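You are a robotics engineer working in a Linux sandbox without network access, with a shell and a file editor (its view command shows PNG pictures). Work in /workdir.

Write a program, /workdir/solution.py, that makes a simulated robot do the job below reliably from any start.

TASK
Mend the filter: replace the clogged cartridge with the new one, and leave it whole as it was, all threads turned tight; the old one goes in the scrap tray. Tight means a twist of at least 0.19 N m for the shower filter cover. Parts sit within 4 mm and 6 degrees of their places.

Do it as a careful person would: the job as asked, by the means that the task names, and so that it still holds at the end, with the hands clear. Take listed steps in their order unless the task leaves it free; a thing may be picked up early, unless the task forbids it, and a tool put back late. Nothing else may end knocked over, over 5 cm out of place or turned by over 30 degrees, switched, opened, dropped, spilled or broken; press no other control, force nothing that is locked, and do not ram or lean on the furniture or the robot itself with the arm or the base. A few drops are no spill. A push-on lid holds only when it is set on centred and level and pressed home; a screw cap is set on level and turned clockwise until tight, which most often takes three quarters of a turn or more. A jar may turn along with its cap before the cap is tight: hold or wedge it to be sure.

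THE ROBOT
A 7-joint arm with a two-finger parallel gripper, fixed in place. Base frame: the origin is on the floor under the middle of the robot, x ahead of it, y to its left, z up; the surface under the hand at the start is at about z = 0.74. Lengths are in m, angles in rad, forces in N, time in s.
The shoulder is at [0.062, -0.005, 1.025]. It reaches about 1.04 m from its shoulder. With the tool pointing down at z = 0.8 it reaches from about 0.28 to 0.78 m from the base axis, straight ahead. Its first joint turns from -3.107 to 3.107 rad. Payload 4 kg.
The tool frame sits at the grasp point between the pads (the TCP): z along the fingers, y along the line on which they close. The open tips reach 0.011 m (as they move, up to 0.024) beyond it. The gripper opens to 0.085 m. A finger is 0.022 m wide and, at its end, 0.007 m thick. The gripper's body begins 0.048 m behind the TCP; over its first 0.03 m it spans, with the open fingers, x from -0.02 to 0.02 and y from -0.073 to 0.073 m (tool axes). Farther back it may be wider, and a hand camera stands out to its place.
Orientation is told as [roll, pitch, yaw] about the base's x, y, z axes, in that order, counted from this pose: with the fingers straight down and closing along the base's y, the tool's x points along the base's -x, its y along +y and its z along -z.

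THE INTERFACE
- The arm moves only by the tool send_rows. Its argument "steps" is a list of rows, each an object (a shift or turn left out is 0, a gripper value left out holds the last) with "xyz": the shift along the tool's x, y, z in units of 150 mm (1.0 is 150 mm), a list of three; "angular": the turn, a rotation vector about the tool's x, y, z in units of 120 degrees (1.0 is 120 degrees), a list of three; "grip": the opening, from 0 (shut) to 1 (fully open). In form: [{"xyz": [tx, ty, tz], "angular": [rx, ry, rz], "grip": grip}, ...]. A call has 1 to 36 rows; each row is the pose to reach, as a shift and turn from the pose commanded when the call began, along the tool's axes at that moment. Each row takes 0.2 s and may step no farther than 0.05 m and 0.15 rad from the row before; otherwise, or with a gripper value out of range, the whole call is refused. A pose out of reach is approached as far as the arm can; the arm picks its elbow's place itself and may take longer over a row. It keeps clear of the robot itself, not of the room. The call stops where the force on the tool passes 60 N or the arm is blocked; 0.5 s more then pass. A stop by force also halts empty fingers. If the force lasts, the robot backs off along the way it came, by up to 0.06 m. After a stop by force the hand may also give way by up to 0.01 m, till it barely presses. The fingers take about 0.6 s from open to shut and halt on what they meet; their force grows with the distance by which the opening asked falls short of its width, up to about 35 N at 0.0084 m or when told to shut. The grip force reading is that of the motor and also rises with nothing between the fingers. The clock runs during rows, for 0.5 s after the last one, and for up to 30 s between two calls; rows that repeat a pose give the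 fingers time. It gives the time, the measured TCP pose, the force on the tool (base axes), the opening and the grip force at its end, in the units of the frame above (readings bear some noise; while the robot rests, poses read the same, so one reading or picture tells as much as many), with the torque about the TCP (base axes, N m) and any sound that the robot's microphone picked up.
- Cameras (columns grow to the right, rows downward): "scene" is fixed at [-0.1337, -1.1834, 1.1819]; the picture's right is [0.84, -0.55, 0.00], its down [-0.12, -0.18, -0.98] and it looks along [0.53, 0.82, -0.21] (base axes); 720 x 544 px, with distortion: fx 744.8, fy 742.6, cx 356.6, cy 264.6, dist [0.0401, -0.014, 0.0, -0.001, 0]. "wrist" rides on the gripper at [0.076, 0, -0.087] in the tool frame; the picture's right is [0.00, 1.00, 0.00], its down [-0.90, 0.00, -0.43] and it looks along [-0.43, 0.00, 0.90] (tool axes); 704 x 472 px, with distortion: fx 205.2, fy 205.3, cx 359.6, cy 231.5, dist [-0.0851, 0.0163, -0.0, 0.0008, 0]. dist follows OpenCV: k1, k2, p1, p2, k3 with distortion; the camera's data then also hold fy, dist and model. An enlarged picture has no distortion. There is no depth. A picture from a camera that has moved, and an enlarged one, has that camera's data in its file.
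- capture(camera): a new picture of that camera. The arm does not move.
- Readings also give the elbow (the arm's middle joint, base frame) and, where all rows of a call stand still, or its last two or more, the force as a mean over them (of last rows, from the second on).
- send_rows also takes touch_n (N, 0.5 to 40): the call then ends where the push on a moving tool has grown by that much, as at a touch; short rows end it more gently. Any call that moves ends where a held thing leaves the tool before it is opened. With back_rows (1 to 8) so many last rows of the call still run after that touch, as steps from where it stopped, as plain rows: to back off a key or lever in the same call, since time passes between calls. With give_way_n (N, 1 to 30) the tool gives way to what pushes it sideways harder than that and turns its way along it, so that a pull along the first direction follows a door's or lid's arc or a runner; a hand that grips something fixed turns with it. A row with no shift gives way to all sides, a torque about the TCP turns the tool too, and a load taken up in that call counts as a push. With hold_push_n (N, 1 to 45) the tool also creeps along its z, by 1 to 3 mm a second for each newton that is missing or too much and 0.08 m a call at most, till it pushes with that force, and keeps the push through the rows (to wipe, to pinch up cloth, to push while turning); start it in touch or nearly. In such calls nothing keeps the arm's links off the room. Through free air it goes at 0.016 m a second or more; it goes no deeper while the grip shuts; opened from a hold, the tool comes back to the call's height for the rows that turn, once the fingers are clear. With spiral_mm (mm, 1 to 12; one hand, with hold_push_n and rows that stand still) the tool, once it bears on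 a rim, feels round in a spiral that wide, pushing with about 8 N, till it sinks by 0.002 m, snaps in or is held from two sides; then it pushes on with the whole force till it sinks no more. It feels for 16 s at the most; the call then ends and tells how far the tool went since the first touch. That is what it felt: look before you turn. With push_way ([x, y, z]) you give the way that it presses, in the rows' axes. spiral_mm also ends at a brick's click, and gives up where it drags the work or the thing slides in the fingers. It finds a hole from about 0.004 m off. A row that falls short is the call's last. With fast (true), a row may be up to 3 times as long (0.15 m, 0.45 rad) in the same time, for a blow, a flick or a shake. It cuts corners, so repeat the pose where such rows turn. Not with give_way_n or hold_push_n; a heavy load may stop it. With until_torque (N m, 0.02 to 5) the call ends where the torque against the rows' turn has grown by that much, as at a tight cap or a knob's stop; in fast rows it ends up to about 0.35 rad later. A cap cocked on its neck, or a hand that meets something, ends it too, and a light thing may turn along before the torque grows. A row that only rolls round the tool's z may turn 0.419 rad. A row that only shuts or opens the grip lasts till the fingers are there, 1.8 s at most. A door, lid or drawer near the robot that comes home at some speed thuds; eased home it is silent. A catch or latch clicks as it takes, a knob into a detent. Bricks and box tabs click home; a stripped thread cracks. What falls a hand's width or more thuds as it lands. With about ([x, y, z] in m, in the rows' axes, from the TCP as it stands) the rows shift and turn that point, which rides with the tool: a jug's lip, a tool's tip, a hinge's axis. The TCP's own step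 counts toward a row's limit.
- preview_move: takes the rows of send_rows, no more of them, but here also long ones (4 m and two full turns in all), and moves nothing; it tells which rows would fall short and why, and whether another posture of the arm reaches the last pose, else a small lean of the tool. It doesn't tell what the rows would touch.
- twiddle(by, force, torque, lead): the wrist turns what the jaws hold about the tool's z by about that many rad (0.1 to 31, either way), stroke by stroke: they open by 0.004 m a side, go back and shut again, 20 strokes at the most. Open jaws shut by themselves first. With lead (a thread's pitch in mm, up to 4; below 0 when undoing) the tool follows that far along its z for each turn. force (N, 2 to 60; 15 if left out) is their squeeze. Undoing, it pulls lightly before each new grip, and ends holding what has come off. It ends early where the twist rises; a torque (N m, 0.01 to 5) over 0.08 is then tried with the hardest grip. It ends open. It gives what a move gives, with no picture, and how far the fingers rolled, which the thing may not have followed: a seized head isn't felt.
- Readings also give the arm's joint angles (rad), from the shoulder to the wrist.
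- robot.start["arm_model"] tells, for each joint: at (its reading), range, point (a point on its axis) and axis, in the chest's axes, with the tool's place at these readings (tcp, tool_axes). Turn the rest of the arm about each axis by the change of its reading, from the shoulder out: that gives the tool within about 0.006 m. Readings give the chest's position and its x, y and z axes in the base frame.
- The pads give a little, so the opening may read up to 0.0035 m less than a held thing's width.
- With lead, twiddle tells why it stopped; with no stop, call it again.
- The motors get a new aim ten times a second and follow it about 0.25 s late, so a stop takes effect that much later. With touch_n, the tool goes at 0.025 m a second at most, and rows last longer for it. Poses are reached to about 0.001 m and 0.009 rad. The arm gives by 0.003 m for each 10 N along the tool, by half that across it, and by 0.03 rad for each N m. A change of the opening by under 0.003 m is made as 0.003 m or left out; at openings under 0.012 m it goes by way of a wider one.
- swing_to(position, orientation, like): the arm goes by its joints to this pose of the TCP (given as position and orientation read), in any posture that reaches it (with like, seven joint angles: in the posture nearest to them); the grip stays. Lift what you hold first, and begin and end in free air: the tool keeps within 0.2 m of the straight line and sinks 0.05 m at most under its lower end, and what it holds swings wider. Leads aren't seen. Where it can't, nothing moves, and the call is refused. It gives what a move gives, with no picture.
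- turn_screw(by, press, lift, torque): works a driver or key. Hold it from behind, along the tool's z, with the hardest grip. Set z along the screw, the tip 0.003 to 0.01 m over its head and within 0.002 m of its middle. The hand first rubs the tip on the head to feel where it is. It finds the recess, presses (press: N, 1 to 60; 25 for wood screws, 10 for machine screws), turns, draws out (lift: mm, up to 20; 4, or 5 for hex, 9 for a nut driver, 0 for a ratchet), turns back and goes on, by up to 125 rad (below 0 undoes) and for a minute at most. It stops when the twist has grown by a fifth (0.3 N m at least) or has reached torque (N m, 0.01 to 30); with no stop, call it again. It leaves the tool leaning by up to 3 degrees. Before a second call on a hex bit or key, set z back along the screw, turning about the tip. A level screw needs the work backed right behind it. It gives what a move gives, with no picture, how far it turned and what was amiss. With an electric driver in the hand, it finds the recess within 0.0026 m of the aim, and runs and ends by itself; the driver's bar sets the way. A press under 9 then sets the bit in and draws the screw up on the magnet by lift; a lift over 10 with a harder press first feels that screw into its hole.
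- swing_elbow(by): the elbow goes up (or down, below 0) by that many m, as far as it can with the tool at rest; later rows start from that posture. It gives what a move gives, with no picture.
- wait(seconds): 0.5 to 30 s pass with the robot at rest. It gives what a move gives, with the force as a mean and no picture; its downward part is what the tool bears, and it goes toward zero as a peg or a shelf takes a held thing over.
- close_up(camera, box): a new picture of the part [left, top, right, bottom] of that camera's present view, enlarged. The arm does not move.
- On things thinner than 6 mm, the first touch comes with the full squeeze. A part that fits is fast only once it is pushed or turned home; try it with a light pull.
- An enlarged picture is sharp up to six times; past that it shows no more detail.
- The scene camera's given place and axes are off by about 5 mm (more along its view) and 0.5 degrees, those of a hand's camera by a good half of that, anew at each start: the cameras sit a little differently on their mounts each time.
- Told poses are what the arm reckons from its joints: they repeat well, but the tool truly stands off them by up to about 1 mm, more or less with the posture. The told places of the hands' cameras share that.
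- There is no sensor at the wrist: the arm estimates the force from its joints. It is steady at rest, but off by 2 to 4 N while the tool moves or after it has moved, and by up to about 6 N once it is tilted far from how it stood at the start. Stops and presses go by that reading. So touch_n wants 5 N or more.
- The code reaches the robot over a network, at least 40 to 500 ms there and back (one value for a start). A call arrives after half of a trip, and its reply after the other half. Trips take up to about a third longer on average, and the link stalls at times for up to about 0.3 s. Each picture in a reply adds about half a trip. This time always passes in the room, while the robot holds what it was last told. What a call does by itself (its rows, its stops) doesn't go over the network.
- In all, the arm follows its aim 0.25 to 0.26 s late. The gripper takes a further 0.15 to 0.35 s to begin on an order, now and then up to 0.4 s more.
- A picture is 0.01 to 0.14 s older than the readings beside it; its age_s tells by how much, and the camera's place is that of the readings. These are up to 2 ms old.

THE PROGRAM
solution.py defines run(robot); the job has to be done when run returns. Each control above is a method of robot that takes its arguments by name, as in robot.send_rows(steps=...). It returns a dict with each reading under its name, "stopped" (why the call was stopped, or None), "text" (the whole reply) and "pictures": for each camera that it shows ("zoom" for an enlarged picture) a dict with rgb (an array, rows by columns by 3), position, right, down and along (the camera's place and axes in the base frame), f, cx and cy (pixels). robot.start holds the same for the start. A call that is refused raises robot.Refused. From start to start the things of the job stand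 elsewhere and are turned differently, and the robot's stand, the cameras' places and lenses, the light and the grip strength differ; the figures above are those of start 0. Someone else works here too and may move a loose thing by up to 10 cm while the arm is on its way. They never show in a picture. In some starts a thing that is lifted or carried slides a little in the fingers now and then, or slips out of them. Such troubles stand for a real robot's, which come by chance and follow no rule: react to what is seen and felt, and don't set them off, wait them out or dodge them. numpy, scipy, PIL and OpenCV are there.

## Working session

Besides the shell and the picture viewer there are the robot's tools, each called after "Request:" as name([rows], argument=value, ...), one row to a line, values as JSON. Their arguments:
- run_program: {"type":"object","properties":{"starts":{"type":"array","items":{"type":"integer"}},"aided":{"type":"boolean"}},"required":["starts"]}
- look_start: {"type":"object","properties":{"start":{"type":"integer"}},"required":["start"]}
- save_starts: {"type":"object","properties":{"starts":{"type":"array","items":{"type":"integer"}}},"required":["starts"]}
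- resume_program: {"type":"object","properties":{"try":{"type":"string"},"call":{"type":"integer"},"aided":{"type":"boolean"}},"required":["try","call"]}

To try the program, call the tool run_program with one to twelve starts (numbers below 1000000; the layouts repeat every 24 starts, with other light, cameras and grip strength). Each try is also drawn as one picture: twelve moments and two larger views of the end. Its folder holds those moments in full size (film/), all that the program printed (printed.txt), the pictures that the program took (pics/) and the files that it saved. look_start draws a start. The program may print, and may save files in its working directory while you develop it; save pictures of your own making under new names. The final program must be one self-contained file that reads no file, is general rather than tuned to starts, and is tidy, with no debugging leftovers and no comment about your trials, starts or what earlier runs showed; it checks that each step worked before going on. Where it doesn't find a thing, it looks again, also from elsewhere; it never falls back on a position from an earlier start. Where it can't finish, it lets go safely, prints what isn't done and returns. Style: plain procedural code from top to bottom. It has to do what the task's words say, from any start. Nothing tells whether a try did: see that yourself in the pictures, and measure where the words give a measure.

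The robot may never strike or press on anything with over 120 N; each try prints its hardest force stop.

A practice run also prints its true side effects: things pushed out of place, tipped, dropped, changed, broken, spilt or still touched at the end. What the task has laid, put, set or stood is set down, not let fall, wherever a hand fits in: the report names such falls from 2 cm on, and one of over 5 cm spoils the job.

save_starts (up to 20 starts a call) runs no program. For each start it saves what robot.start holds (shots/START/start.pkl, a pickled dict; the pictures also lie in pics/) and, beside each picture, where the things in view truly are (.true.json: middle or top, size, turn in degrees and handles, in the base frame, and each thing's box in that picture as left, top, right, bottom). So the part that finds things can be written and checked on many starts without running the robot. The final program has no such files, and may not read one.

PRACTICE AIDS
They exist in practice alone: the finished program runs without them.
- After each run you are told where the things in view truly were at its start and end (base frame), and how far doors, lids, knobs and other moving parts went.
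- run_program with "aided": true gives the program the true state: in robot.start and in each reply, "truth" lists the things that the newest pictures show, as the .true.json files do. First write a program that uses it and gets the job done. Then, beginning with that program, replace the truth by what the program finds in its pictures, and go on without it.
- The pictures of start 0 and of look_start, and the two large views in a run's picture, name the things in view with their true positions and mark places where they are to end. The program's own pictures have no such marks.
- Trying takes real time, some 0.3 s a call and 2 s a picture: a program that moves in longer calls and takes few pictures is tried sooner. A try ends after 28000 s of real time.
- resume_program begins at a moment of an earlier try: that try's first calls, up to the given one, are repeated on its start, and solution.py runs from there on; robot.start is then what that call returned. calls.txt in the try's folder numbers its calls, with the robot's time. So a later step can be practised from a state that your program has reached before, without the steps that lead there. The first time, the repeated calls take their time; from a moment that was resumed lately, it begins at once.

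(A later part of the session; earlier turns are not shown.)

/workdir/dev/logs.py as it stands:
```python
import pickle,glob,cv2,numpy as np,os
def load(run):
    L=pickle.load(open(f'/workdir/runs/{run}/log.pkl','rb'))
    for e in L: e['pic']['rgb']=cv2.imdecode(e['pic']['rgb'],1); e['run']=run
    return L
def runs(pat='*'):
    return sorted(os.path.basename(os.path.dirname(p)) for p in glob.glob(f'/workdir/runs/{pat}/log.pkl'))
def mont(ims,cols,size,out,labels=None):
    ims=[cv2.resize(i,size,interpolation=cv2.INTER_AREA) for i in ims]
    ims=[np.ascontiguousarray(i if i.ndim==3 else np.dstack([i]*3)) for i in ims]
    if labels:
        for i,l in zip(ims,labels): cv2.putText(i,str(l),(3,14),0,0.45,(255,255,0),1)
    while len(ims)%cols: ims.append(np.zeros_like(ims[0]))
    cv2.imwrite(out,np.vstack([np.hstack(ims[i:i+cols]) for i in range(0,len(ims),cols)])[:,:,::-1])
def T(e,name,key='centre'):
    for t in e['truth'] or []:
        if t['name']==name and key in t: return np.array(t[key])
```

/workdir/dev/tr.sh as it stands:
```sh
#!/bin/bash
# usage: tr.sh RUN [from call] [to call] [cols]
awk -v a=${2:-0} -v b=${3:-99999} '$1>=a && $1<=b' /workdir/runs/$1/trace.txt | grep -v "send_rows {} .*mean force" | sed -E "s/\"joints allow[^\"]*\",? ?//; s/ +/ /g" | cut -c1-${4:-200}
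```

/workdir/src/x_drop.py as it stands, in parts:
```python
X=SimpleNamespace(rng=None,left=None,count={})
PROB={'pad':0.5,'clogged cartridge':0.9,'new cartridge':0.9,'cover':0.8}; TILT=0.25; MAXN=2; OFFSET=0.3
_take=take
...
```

```bash
cd /workdir; for r in 85 87; do echo == $r; grep -E "DROP|guess|PRINT|fit |grip |OFFSET" runs/033_start$r/trace.txt | awk '$1>110' | sed -E 's/clogged cartridge/OLD/g; s/new cartridge/NEW/g' | cut -c1-150 | head -90; done
```

```text
== 85
118  263.9 DROP cover tilt -7 [608.3, -1.1, 917.9] filter [-55.5, 98.4]
120  266.8 PRINT Trying to set the cover aside: the cover slipped out of the fingers.
136  290.3 guess cover [598.0, -152.8, 760.0] tilt 115.0 sc 0.28 err [-1.4, -2.0, -0.3] true tilt 116
136  290.3 guess cover [652.9, -76.0, 875.0] tilt 15.4 sc 0.22 err [28.3, 91.0, 56.5] true tilt 116
136  290.3 guess cover [650.1, -93.1, 902.0] tilt 15.0 sc 0.19 err [25.5, 95.7, 83.4] true tilt 116
136  290.3 guess cover [608.5, -226.8, 760.0] tilt 115.1 sc 0.16 err [-48.5, -70.8, -0.2] true tilt 116
142  324.9 fit cover [599.9, -150.2, 759.9] tilt 116.7 sc 0.35 err [-1.1, -0.2, 0.8] true tilt 116
143  324.9 grip cover [626.3, -190.9, 792.4] [-39.0, 0.0, -204.0] lean -125
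152  345.5 PRINT Trying to set the cover aside: the open fingers met something.
169  373.1 guess cover [586.6, -130.6, 760.0] tilt 113.9 sc 0.33 err [-1.9, -0.8, -1.0] true tilt 116
169  373.1 guess cover [652.7, -75.6, 875.0] tilt 15.2 sc 0.20 err [61.6, 81.6, 56.5] true tilt 116
169  373.1 guess cover [650.2, -93.1, 902.0] tilt 15.1 sc 0.19 err [58.4, 85.8, 83.4] true tilt 116
169  373.1 guess cover [595.5, -158.4, 760.0] tilt 115.0 sc 0.18 err [2.2, -28.4, -0.3] true tilt 116
175  408.9 fit cover [587.0, -130.4, 759.8] tilt 116.6 sc 0.43 err [-1.2, 0.4, 0.5] true tilt 116
176  408.9 grip cover [598.5, -175.4, 793.8] [-27.0, -0.0, -97.0] lean 120
204  461.1 guess cover [551.2, 42.1, 760.0] tilt 114.9 sc 0.25 err [-1.0, -0.1, 0.7] true tilt 116
204  461.1 guess cover [551.0, 41.5, 760.0] tilt 115.2 sc 0.25 err [-1.2, -0.3, 0.9] true tilt 116
204  461.1 guess cover [652.8, -75.3, 875.0] tilt 15.2 sc 0.21 err [66.6, -115.2, 57.5] true tilt 116
204  461.1 guess cover [649.8, -89.5, 902.0] tilt 15.2 sc 0.19 err [63.7, -129.3, 84.5] true tilt 116
210  498.7 fit cover [553.4, 47.5, 759.1] tilt 115.0 sc 0.22 err [1.0, 5.1, -0.1] true tilt 116
211  498.7 grip cover [585.8, 35.3, 787.7] [0.0, -55.0, -21.0] lean 60
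220  516.3 fit cover [551.5, 42.4, 759.1] tilt 114.8 sc 0.29 err [-0.4, 1.0, -0.2] true tilt 116
220  516.3 PRINT Trying to set the cover aside: the cover has moved.
236  542.7 guess cover [551.2, 41.6, 760.0] tilt 115.1 sc 0.26 err [-0.9, -0.1, 0.8] true tilt 116
236  542.7 guess cover [653.3, -76.0, 875.0] tilt 15.4 sc 0.21 err [66.9, -116.0, 57.5] true tilt 116
236  542.7 guess cover [653.8, -69.5, 884.0] tilt 14.9 sc 0.17 err [67.1, -109.2, 66.4] true tilt 116
236  542.7 guess cover [603.2, 39.9, 760.0] tilt 112.5 sc 0.17 err [0.6, -25.1, -0.9] true tilt 116
242  578.7 fit cover [551.1, 42.1, 759.1] tilt 114.9 sc 0.28 err [-1.0, 0.2, -0.2] true tilt 116
243  578.7 grip cover [583.2, 30.6, 786.7] [0.0, -60.0, -20.0] lean 55
277  646.0 fit cover [585.8, 34.5, 822.9] tilt 0.7 sc 0.43 err [-0.7, 0.4, -1.1] true tilt 0
287  661.3 fit pad [664.2, -99.8, 841.2] tilt 0.0 sc 0.51 err [-0.8, 0.2, 0.2] true tilt 0
288  661.3 grip pad [664.2, -99.8, 854.2] [0.0, 0.0, -90.0] lean 0
318  709.0 fit pad [739.8, 5.4, 750.8] tilt 0.3 sc 0.61 err [-1.2, 0.4, 0.8] true tilt 0
328  725.1 fit scrap tray [668.5, 220.4, 769.0] tilt 0.0 sc 0.63 err [-1.5, 0.4]
334  731.7 fit OLD [665.1, -100.2, 830.2] tilt 0.0 sc 0.57 err [-0.9, 0.8, -0.3] true tilt 0
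335  731.7 grip OLD [665.1, -100.2, 826.2] [0.0, 0.0, -90.0] lean 0
335  731.7 OFFSET [-0.1, 0.0, -2.9]
350  755.5 DROP OLD tilt 0 [667.1, 113.8, 894.7] filter [3.3, 213.3]
352  758.5 PRINT Trying to put the OLD in the tray: the OLD slipped out of the fingers.
365  780.0 fit scrap tray [669.1, 232.3, 769.0] tilt 0.0 sc 0.57 err [-1.9, 0.3]
374  792.0 guess OLD [663.4, -100.1, 799.0] tilt 0.0 sc 0.34 err [-12.6, -231.1, 0.5] true tilt 0
374  792.0 guess OLD [674.2, 130.6, 799.0] tilt 0.0 sc 0.33 err [-1.8, -0.4, 0.5] true tilt 0
374  792.0 guess OLD [648.9, -90.0, 867.0] tilt 15.0 sc 0.31 err [-20.7, -222.7, 69.4] true tilt 0
374  792.0 guess OLD [653.4, -77.5, 831.0] tilt 30.0 sc 0.31 err [-16.8, -219.8, 35.9] true tilt 0
380  826.8 fit OLD [664.8, -97.0, 805.6] tilt 13.9 sc 0.39 err [-14.4, -233.3, 7.9] true tilt 0
386  831.4 fit OLD [674.5, 131.5, 798.5] tilt 0.0 sc 0.43 err [-1.5, 0.5, -0.0] true tilt 0
387  831.4 grip OLD [674.5, 131.5, 794.5] [0.0, 0.0, -90.0] lean 0
396  838.9 fit None
405  850.4 guess OLD [749.8, 102.1, 799.0] tilt 0.0 sc 0.34 err [-1.2, -0.9, 0.5] true tilt 0
405  850.4 guess OLD [663.2, -99.9, 799.0] tilt 0.0 sc 0.32 err [-87.8, -202.9, 0.5] true tilt 0
405  850.4 guess OLD [648.7, -90.0, 867.0] tilt 15.0 sc 0.31 err [-95.9, -194.7, 69.4] true tilt 0
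405  850.4 guess OLD [653.7, -89.7, 831.0] tilt 30.0 sc 0.30 err [-88.9, -202.3, 35.9] true tilt 0
411  886.5 fit OLD [750.0, 103.0, 798.9] tilt 0.0 sc 0.36 err [-1.0, 0.0, 0.4] true tilt 0
411  886.5 PRINT Trying to put the OLD in the tray: the OLD has moved.
424  906.5 fit scrap tray [669.3, 232.1, 768.9] tilt 0.0 sc 0.63 err [-1.7, 0.1]
430  912.8 fit OLD [750.0, 103.3, 798.5] tilt 0.0 sc 0.35 err [-1.0, 0.3, -0.0] true tilt 0
431  912.8 grip OLD [750.0, 102.1, 794.5] [0.0, 5.0, -90.0] lean 5
441  929.4 PRINT Trying to put the OLD in the tray: the OLD slipped out of the fingers.
455  950.1 fit scrap tray [669.3, 232.4, 769.1] tilt 0.0 sc 0.61 err [-1.7, 0.4]
464  962.1 guess OLD [663.2, -99.9, 799.0] tilt 0.0 sc 0.34 err [-89.8, -193.9, 0.5] true tilt 0
464  962.1 guess OLD [751.5, 92.9, 799.0] tilt 0.0 sc 0.33 err [-1.5, -1.1, 0.5] true tilt 0
464  962.1 guess OLD [648.7, -90.0, 867.0] tilt 15.0 sc 0.31 err [-97.9, -185.7, 69.4] true tilt 0
464  962.1 guess OLD [653.4, -89.7, 831.0] tilt 30.0 sc 0.30 err [-91.3, -193.4, 35.9] true tilt 0
470  994.7 fit OLD [664.3, -97.4, 799.6] tilt 0.0 sc 0.27 err [-88.7, -191.4, 1.1] true tilt 0
471  994.7 grip OLD [664.3, -97.4, 795.6] [0.0, 0.0, -180.0] lean 0
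477 1008.4 PRINT Trying to put the OLD in the tray: the fingers did not close on the OLD.
491 1030.9 fit scrap tray [669.1, 232.1, 769.1] tilt 0.0 sc 0.62 err [-1.9, 0.1]
497 1037.9 fit OLD [663.8, -97.0, 799.9] tilt 0.0 sc 0.28 err [-89.2, -191.0, 1.4] true tilt 0
498 1037.9 grip OLD [663.8, -97.0, 795.9] [0.0, 0.0, -180.0] lean 0
498 1037.9 OFFSET [3.0, 0.0, -4.2]
505 1052.4 PRINT Trying to put the OLD in the tray: the fingers did not close on the OLD.
519 1073.8 fit scrap tray [669.1, 232.1, 769.0] tilt 0.0 sc 0.62 err [-1.9, 0.1]
525 1080.4 fit OLD [663.8, -96.9, 799.7] tilt 0.0 sc 0.29 err [-89.2, -190.9, 1.2] true tilt 0
526 1080.4 grip OLD [663.8, -96.9, 795.7] [0.0, 0.0, -180.0] lean 0
534 1096.6 PRINT Trying to put the OLD in the tray: the fingers did not close on the OLD.
538 1104.5 PRINT Not done: put the OLD in the tray, fit the NEW, fit the pad, set the cover on, screw the cover tight, move the hand clear.
== 87
135  288.9 fit cover [700.8, 60.4, 822.9] tilt 0.1 sc 0.51 err [-0.1, 0.3, -1.1] true tilt 0
145  303.4 fit pad [565.1, 0.4, 840.8] tilt 0.0 sc 0.46 err [0.1, 0.4, -0.2] true tilt 0
146  303.4 grip pad [565.1, 0.4, 853.8] [0.0, 0.0, -90.0] lean 0
179  353.7 fit pad [489.7, 104.5, 749.9] tilt 0.3 sc 0.51 err [0.7, 0.5, -0.1] true tilt 0
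189  369.0 fit scrap tray [570.1, 320.2, 769.0] tilt 0.0 sc 0.63 err [0.1, 0.2]
195  375.8 fit OLD [566.6, 0.0, 830.5] tilt 0.0 sc 0.52 err [0.6, 0.0, -0.0] true tilt 0
196  375.8 grip OLD [566.6, 0.0, 826.5] [0.0, 0.0, -90.0] lean 0
196  375.8 OFFSET [1.8, 0.0, -0.1]
210  398.0 DROP OLD tilt 0 [568.6, 180.6, 893.5] filter [3.4, 180.4]
212  400.9 PRINT Trying to put the OLD in the tray: the OLD slipped out of the fingers.
225  420.0 fit scrap tray [570.1, 320.2, 769.0] tilt 0.0 sc 0.61 err [0.1, 0.2]
234  432.2 guess OLD [558.8, 207.5, 799.0] tilt 0.0 sc 0.36 err [-0.2, -0.5, 0.5] true tilt 0
234  432.2 guess OLD [562.0, -5.5, 799.0] tilt 0.0 sc 0.32 err [3.0, -213.5, 0.5] true tilt 0
234  432.2 guess OLD [566.1, 24.7, 831.0] tilt 30.0 sc 0.28 err [6.8, -196.1, 35.9] true tilt 0
234  432.2 guess OLD [566.1, 24.5, 831.0] tilt 30.0 sc 0.28 err [6.8, -196.2, 35.9] true tilt 0
240  468.1 fit OLD [559.2, 208.0, 796.7] tilt 0.0 sc 0.47 err [0.2, 0.0, -1.8] true tilt 0
241  468.1 grip OLD [559.2, 208.0, 792.7] [0.0, 0.0, -90.0] lean 0
241  468.1 OFFSET [-5.1, 0.0, -1.9]
255  490.5 DROP OLD tilt -6 [563.2, 251.6, 894.6] filter [-2.1, 251.5]
257  493.5 PRINT Trying to put the OLD in the tray: the OLD slipped out of the fingers.
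270  515.0 fit scrap tray [570.8, 323.5, 769.1] tilt 0.0 sc 0.66 err [0.8, 0.5]
279  526.9 guess OLD [710.1, 158.6, 767.0] tilt 90.0 sc 0.31 err [-0.3, -0.1, 0.0] true tilt 90
279  526.9 guess OLD [566.1, -6.2, 799.0] tilt 0.0 sc 0.30 err [-140.9, -190.2, 6.5] true tilt 90
279  526.9 guess OLD [565.6, 24.3, 831.0] tilt 30.0 sc 0.28 err [-141.3, -172.5, 41.9] true tilt 90
279  526.9 guess OLD [567.7, 26.2, 867.0] tilt 15.0 sc 0.27 err [-140.6, -164.3, 75.4] true tilt 90
285  564.6 fit OLD [710.1, 159.0, 766.3] tilt 89.5 sc 0.33 err [-0.6, 0.2, -1.0] true tilt 90
286  564.6 grip OLD [706.9, 180.9, 779.0] [0.0, -1.0, -82.0] lean -90
314  614.4 guess OLD [667.6, 150.9, 767.0] tilt 90.0 sc 0.33 err [7.1, -3.1, 0.0] true tilt 90
314  614.4 guess OLD [611.4, 167.1, 767.0] tilt 90.0 sc 0.31 err [-0.1, -0.9, 0.0] true tilt 90
314  614.4 guess OLD [566.6, -6.2, 799.0] tilt 0.0 sc 0.30 err [-69.4, -167.2, 6.5] true tilt 90
314  614.4 guess OLD [567.5, 26.2, 867.0] tilt 15.0 sc 0.29 err [-69.6, -141.4, 75.4] true tilt 90
320  651.3 fit OLD [667.9, 151.9, 765.6] tilt 90.5 sc 0.31 err [7.3, -2.2, -1.1] true tilt 90
321  651.3 grip OLD [644.7, 158.4, 778.7] [0.0, -9.0, -16.0] lean -100
350  706.7 guess OLD [566.0, -6.7, 799.0] tilt 0.0 sc 0.32 err [-65.0, -158.8, 6.5] true tilt 90
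350  706.7 guess OLD [655.0, 143.8, 767.0] tilt 90.0 sc 0.31 err [-0.6, -1.4, 0.0] true tilt 90
350  706.7 guess OLD [565.2, 24.0, 831.0] tilt 30.0 sc 0.29 err [-65.7, -140.7, 41.9] true tilt 90
350  706.7 guess OLD [565.1, 27.5, 840.0] tilt 30.0 sc 0.28 err [-63.4, -137.0, 50.9] true tilt 90
356  741.8 fit OLD [565.2, 2.5, 799.8] tilt 0.0 sc 0.36 err [-65.7, -149.5, 7.2] true tilt 90
357  741.8 grip OLD [565.2, 2.5, 795.8] [0.0, 0.0, -150.0] lean 0
363  755.0 PRINT Trying to put the OLD in the tray: the fingers did not close on the OLD.
377  776.6 fit scrap tray [570.8, 323.4, 769.5] tilt 0.0 sc 0.59 err [0.8, 0.4]
383  783.1 fit OLD [564.9, 2.8, 800.4] tilt 0.0 sc 0.29 err [-66.1, -149.2, 7.9] true tilt 90
384  783.1 grip OLD [564.9, 2.8, 796.4] [0.0, 0.0, -150.0] lean 0
384  783.1 OFFSET [9.6, 0.0, -3.4]
392  798.3 PRINT Trying to put the OLD in the tray: the fingers did not close on the OLD.
406  819.1 fit scrap tray [570.8, 323.4, 769.2] tilt 0.0 sc 0.62 err [0.8, 0.4]
412  825.6 fit OLD [564.1, 3.3, 797.0] tilt 0.0 sc 0.29 err [-66.9, -148.8, 4.5] true tilt 90
413  825.6 grip OLD [564.1, 3.3, 793.0] [0.0, 0.0, -90.0] lean 0
421  839.1 PRINT Trying to put the OLD in the tray: the fingers did not close on the OLD.
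435  860.2 fit scrap tray [570.6, 323.3, 769.0] tilt 0.0 sc 0.62 err [0.6, 0.3]
441  866.6 fit OLD [562.9, -0.5, 797.2] tilt 0.0 sc 0.29 err [-68.1, -152.5, 4.7] true tilt 90
442  866.6 grip OLD [562.9, -0.5, 793.2] [0.0, 0.0, -90.0] lean 0
448  877.7 PRINT Trying to put the OLD in the tray: the fingers did not close on the OLD.
452  884.8 PRINT Not done: put the OLD in the tray, fit the NEW, fit the pad, set the cover on, screw the cover tight, move the hand clear.
```

```bash
cd /workdir; cat > dev/h6.py <<'E'
exec(open('/workdir/dev/off.py').read())
run,lo,hi=sys.argv[1],int(sys.argv[2]),int(sys.argv[3])
L=[e for e in load(run) if lo<=e['tag']<=hi and (e['p'][2]<1.08 or len(sys.argv)>4)]
mont([e['pic']['rgb'] for e in L[:16]],4,(440,314),'/tmp/m.png',[e['tag'] for e in L])
E
python dev/h6.py 033_start87 280 356; dev/tr.sh 033_start87 285 350 220 | grep -v guess; grep -o '"name": "goal[^}]*}' start0/pics/*.true.json shots/*/pics/*.true.json 2>/dev/null | head -3; grep -l goal -r shots/0 2>/dev/null | head
```

```text
285 564.6 fit clogged cartridge [710.1, 159.0, 766.3] tilt 89.5 sc 0.33 err [-0.6, 0.2, -1.0] true tilt 90
286 564.6 grip clogged cartridge [706.9, 180.9, 779.0] [0.0, -1.0, -82.0] lean -90
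293 577.7 gauge clogged cartridge [709.7, 160.4, 767.3] tilt 89.9 sc 0.30 err [0.1, 1.7, 0.2] true tilt 90 off [-21.6, 0.1, 12.4] lean -90.3 bias 0.0 w 0.0537
296 583.2 gauge clogged cartridge [711.3, 158.2, 859.9] tilt 90.1 sc 0.35 err [0.7, -0.5, -1.1] true tilt 90 off [-24.7, 1.0, 14.4] lean -90.5 bias 1.4 w 0.0537
302 595.2 send_rows {'touch_n': 8} [0.6368, 0.169, 0.7794] [-0.005, -0.009, 2.875] F [0.1, -1.9, 0.3] T [0.08, -0.08, 0.37] w 0.0537 ["stopped in row 10: '"]
320 651.3 fit clogged cartridge [667.9, 151.9, 765.6] tilt 90.5 sc 0.31 err [7.3, -2.2, -1.1] true tilt 90
321 651.3 grip clogged cartridge [644.7, 158.4, 778.7] [0.0, -9.0, -16.0] lean -100
330 668.4 gauge clogged cartridge [668.0, 152.1, 766.1] tilt 89.4 sc 0.31 err [8.5, -1.9, -1.1] true tilt 90 off [-21.2, -0.1, 16.7] lean -98.9 bias 0.0 w 0.054
333 674.0 gauge clogged cartridge [668.4, 151.9, 861.7] tilt 89.3 sc 0.39 err [8.8, -2.1, -1.6] true tilt 90 off [-21.5, 0.4, 17.4] lean -98.9 bias -0.2 w 0.054
338 687.5 send_rows {'touch_n': 8} [0.6207, 0.1526, 0.7796] [-0.007, -0.154, 2.881] F [-0.4, -2.4, 1.7] T [0.33, -0.27, 0.05] w 0.054 ["stopped in row 10: '"]
```

View /tmp/m.png

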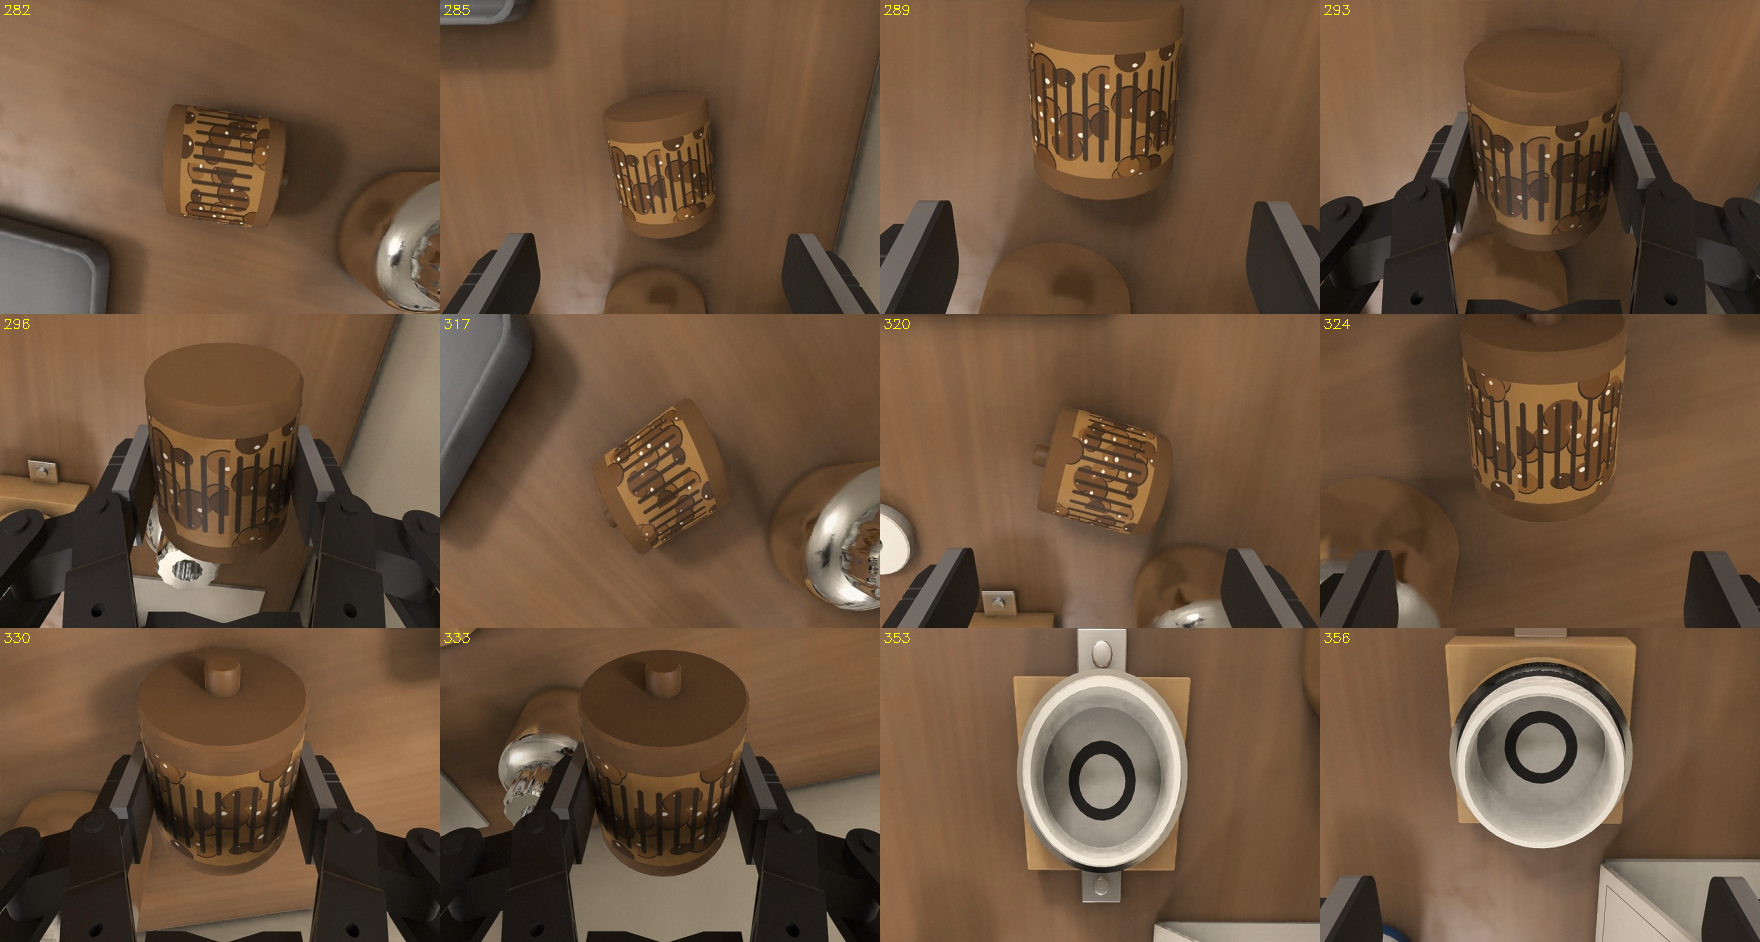

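```bash
cd /workdir; dev/tr.sh 033_start85 142 153 260; echo; grep -E "DROP|guess|PRINT|fit |grip |carried|touch|out of reach|blocked" runs/033_start83/trace.txt | awk '$1>110 && ($1<400 || $1>790) && $1<945' | sed -E 's/clogged cartridge/OLD/g; s/new cartridge/NEW/g; s/ +/ /g' | awk '/guess/{if(p==$1)next; p=$1} {print}' | cut -c1-250
```

```text
142 324.9 fit cover [599.9, -150.2, 759.9] tilt 116.7 sc 0.35 err [-1.1, -0.2, 0.8] true tilt 116
143 324.9 grip cover [626.3, -190.9, 792.4] [-39.0, 0.0, -204.0] lean -125
152 343.1 send_rows {'touch_n': 10} [0.6249, -0.1974, 0.8165] [-0.67, 0.018, 2.716] F [0.7, -2.0, -0.2] T [0.16, 0.11, 0.13] w 0.0853 ["stopped in row 9: '"]
152 345.5 PRINT Trying to set the cover aside: the open fingers met something.

119 262.7 DROP cover tilt -10 [646.6, 172.0, 918.8] filter [-68.6, 122.4]
121 265.8 PRINT Trying to set the cover aside: the cover slipped out of the fingers.
137 290.0 guess cover [691.1, -82.5, 760.0] tilt 115.0 sc 0.37 err [0.9, -2.6, -0.3] true tilt 116
143 326.6 fit cover [691.6, -81.5, 761.1] tilt 115.4 sc 0.41 err [0.3, -1.4, 1.2] true tilt 116
144 326.6 grip cover [683.7, -122.6, 793.2] [29.0, -21.0, -89.0] lean 95
163 367.5 send_rows {'touch_n': 8} [0.6459, 0.1849, 0.7943] [0.004, -0.332, -0.005] F [-1.7, 0.8, 1.3] T [-0.01, 0.16, 0.08] w 0.0756 ["stopped in row 11: '"]
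175 386.2 guess cover [601.5, 183.9, 760.0] tilt 115.0 sc 0.26 err [0.6, -1.0, -0.2] true tilt 116
181 422.6 fit cover [601.8, 185.2, 758.5] tilt 116.2 sc 0.32 err [0.5, 0.4, -1.0] true tilt 116
182 422.6 grip cover [635.2, 185.4, 786.8] [0.0, 61.0, -180.0] lean -55
191 439.0 fit cover [601.6, 185.1, 758.7] tilt 116.0 sc 0.32 err [0.4, 0.3, -0.9] true tilt 116
203 468.7 send_rows {} [0.6278, 0.1832, 0.8981] [-0.002, 0.107, -2.171] F [-0.7, 1.0, 0.4] T [-0.26, -0.01, 0.15] w 0.0756 ['out of reach, approached as far as the arm can: row 6 (row 6: joint 7 at its end (1 is at the shoulder); short by 0.001 m and
204 470.5 send_rows {} [0.628, 0.1827, 0.8982] [-0.002, 0.108, -2.171] F [-0.5, 1.0, 0.5] T [-0.22, 0.01, 0.16] w 0.0756 ['out of reach, approached as far as the arm can: row 1 (row 1: joint 7 at its end (1 is at the shoulder); short by 0.001 m and 0
205 471.4 send_rows {} [0.628, 0.1827, 0.8983] [-0.002, 0.108, -2.171] F [-0.4, 1.0, 0.6] T [-0.23, 0.03, 0.16] w 0.0756 ['out of reach, approached as far as the arm can: row 1 (row 1: joint 7 at its end (1 is at the shoulder); short by 0.0 m and 0.0
205 472.3 PRINT Trying to set the cover aside: the arm does not get through.
289 495.3 send_rows {'touch_n': 8} [0.628, 0.183, 0.8012] [-0.002, 0.108, -2.171] F [-1.4, 0.5, 1.5] T [-0.28, -0.05, 0.09] w 0.0756 ["stopped in row 6: '"]
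294 502.4 send_rows {} [0.6229, 0.1753, 0.8705] [-0.003, 0.099, -2.161] F [-0.5, 0.0, 0.7] T [0.02, 0.2, -0.15] w 0.0851 ['out of reach, approached as far as the arm can: row 1 (row 1: joint 7 at its end (1 is at the shoulder); short by 0.025 m and 0
295 503.2 send_rows {} [0.6218, 0.1723, 0.8723] [-0.002, 0.1, -2.153] F [-0.4, 0.4, 0.9] T [-0.02, 0.27, -0.14] w 0.0851 ['out of reach, approached as far as the arm can: row 1 (row 1: joint 7 at its end (1 is at the shoulder); short by 0.033 m and 0
296 504.1 send_rows {} [0.6207, 0.1716, 0.8742] [-0.002, 0.1, -2.153] F [-0.6, 0.0, 1.1] T [0.02, 0.26, -0.12] w 0.0851 ['out of reach, approached as far as the arm can: row 1 (row 1: joint 7 at its end (1 is at the shoulder); short by 0.037 m and 0.
310 533.8 guess cover [575.4, 117.4, 760.0] tilt 116.1 sc 0.29 err [0.3, -1.2, 0.4] true tilt 116
316 570.0 fit cover [576.0, 119.1, 761.0] tilt 116.1 sc 0.33 err [1.0, 0.4, 1.5] true tilt 116
317 570.0 grip cover [600.9, 141.6, 789.3] [0.0, 61.0, -138.0] lean -55
327 583.9 fit cover [575.8, 119.0, 760.2] tilt 116.4 sc 0.31 err [0.6, 0.3, 0.9] true tilt 116
340 617.1 carried [625.2, 169.7, 823.0] [622.9, 180.3, 875.2] [0.0, -54.0, -75.0]
349 631.0 send_rows {'touch_n': 8} [0.6231, 0.1808, 0.7784] [0.005, -0.953, -1.32] F [-1.5, -0.6, 3.4] T [0.52, 0.08, 0.25] w 0.0738 ["stopped in row 11: '"]
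350 635.6 touch False excess [-0.0, -0.4, 16.7]
355 640.8 send_rows {'touch_n': 8} [0.6233, 0.1812, 0.7792] [0.009, -0.932, -1.332] F [-1.5, -1.7, 2.4] T [0.17, 0.05, 0.3] w 0.0738 ["stopped in row 6: '"]
356 644.5 touch False excess [-0.3, 0.0, 15.5]
356 644.5 PRINT Trying to set the cover aside: something is in the way of the cover.
361 655.2 carried [610.2, -55.3, 823.0] [600.5, -48.9, 866.2] [0.0, -54.0, -30.0]
370 668.4 send_rows {'touch_n': 8} [0.6011, -0.049, 0.7784] [0.003, -0.953, -0.524] F [-1.6, 0.9, 3.0] T [0.07, 0.37, 0.15] w 0.0738 ["stopped in row 9: '"]
371 672.6 touch False excess [-0.4, -0.2, 22.8]
376 677.7 send_rows {'touch_n': 8} [0.6015, -0.0494, 0.7784] [0.005, -0.951, -0.527] F [-2.0, 0.8, 3.2] T [-0.01, 0.25, 0.17] w 0.0738 ["stopped in row 6: '"]
377 681.3 touch False excess [0.6, -0.2, 22.4]
382 691.2 carried [595.2, 94.7, 823.0] [590.2, 104.6, 866.7] [0.0, -54.0, -60.0]
391 704.1 send_rows {'touch_n': 8} [0.5905, 0.1045, 0.7785] [0.002, -0.946, -1.049] F [-1.8, 0.4, 4.6] T [0.79, 0.6, 0.3] w 0.0738 ["stopped in row 9: '"]
392 708.3 touch False excess [0.2, -0.5, 22.9]
397 713.7 send_rows {'touch_n': 8} [0.5907, 0.1053, 0.7782] [0.009, -0.949, -1.056] F [-1.4, -0.4, 3.1] T [0.35, 0.44, 0.24] w 0.0738 ["stopped in row 6: '"]
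398 717.3 touch False excess [0.4, 0.8, 22.9]
792 1347.8 fit pad [716.1, 49.5, 841.6] tilt 0.0 sc 0.52 err [0.1, -0.5, 0.6] true tilt 0
798 1352.0 fit cover [686.1, 215.0, 822.9] tilt 0.0 sc 0.52 err [0.1, 0.0, -1.1] true tilt 0
799 1352.0 grip cover [686.1, 215.0, 827.4] [-0.0, 0.0, -90.0] lean 0
808 1368.2 DROP cover tilt 2 [684.4, 215.8, 911.1] filter [-31.2, 166.6]
810 1371.1 PRINT Trying to set the cover on: the cover slipped out of the fingers.
826 1394.4 guess cover [781.2, -395.6, 823.0] tilt 0.0 sc 0.18 err [-47.7, -899.6, 3.0] true tilt 116
832 1431.0 fit None
867 1448.5 fit None
873 1454.9 fit None
879 1462.2 fit None
885 1471.1 fit None
885 1471.1 PRINT Trying to set the cover on: the cover is not to be seen.
901 1497.6 guess cover [741.1, 445.4, 760.0] tilt 114.5 sc 0.18 err [-91.0, -20.5, -0.6] true tilt 116
907 1533.0 send_rows {} [0.7286, 0.4798, 1.0275] [0.004, 0.534, -2.075] F [-2.0, 0.1, 2.1] T [-0.06, 0.08, -0.16] w 0.0851 ['out of reach, approached as far as the arm can: row 6 (row 6: joint 4 at its end (1 is at the shoulder); short by 0.017 m and
908 1535.6 fit None
914 1544.4 fit None
920 1550.3 fit None
926 1559.0 fit None
932 1567.6 fit None
938 1576.1 fit None
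938 1576.1 PRINT Trying to set the cover on: the cover is not to be seen.
```

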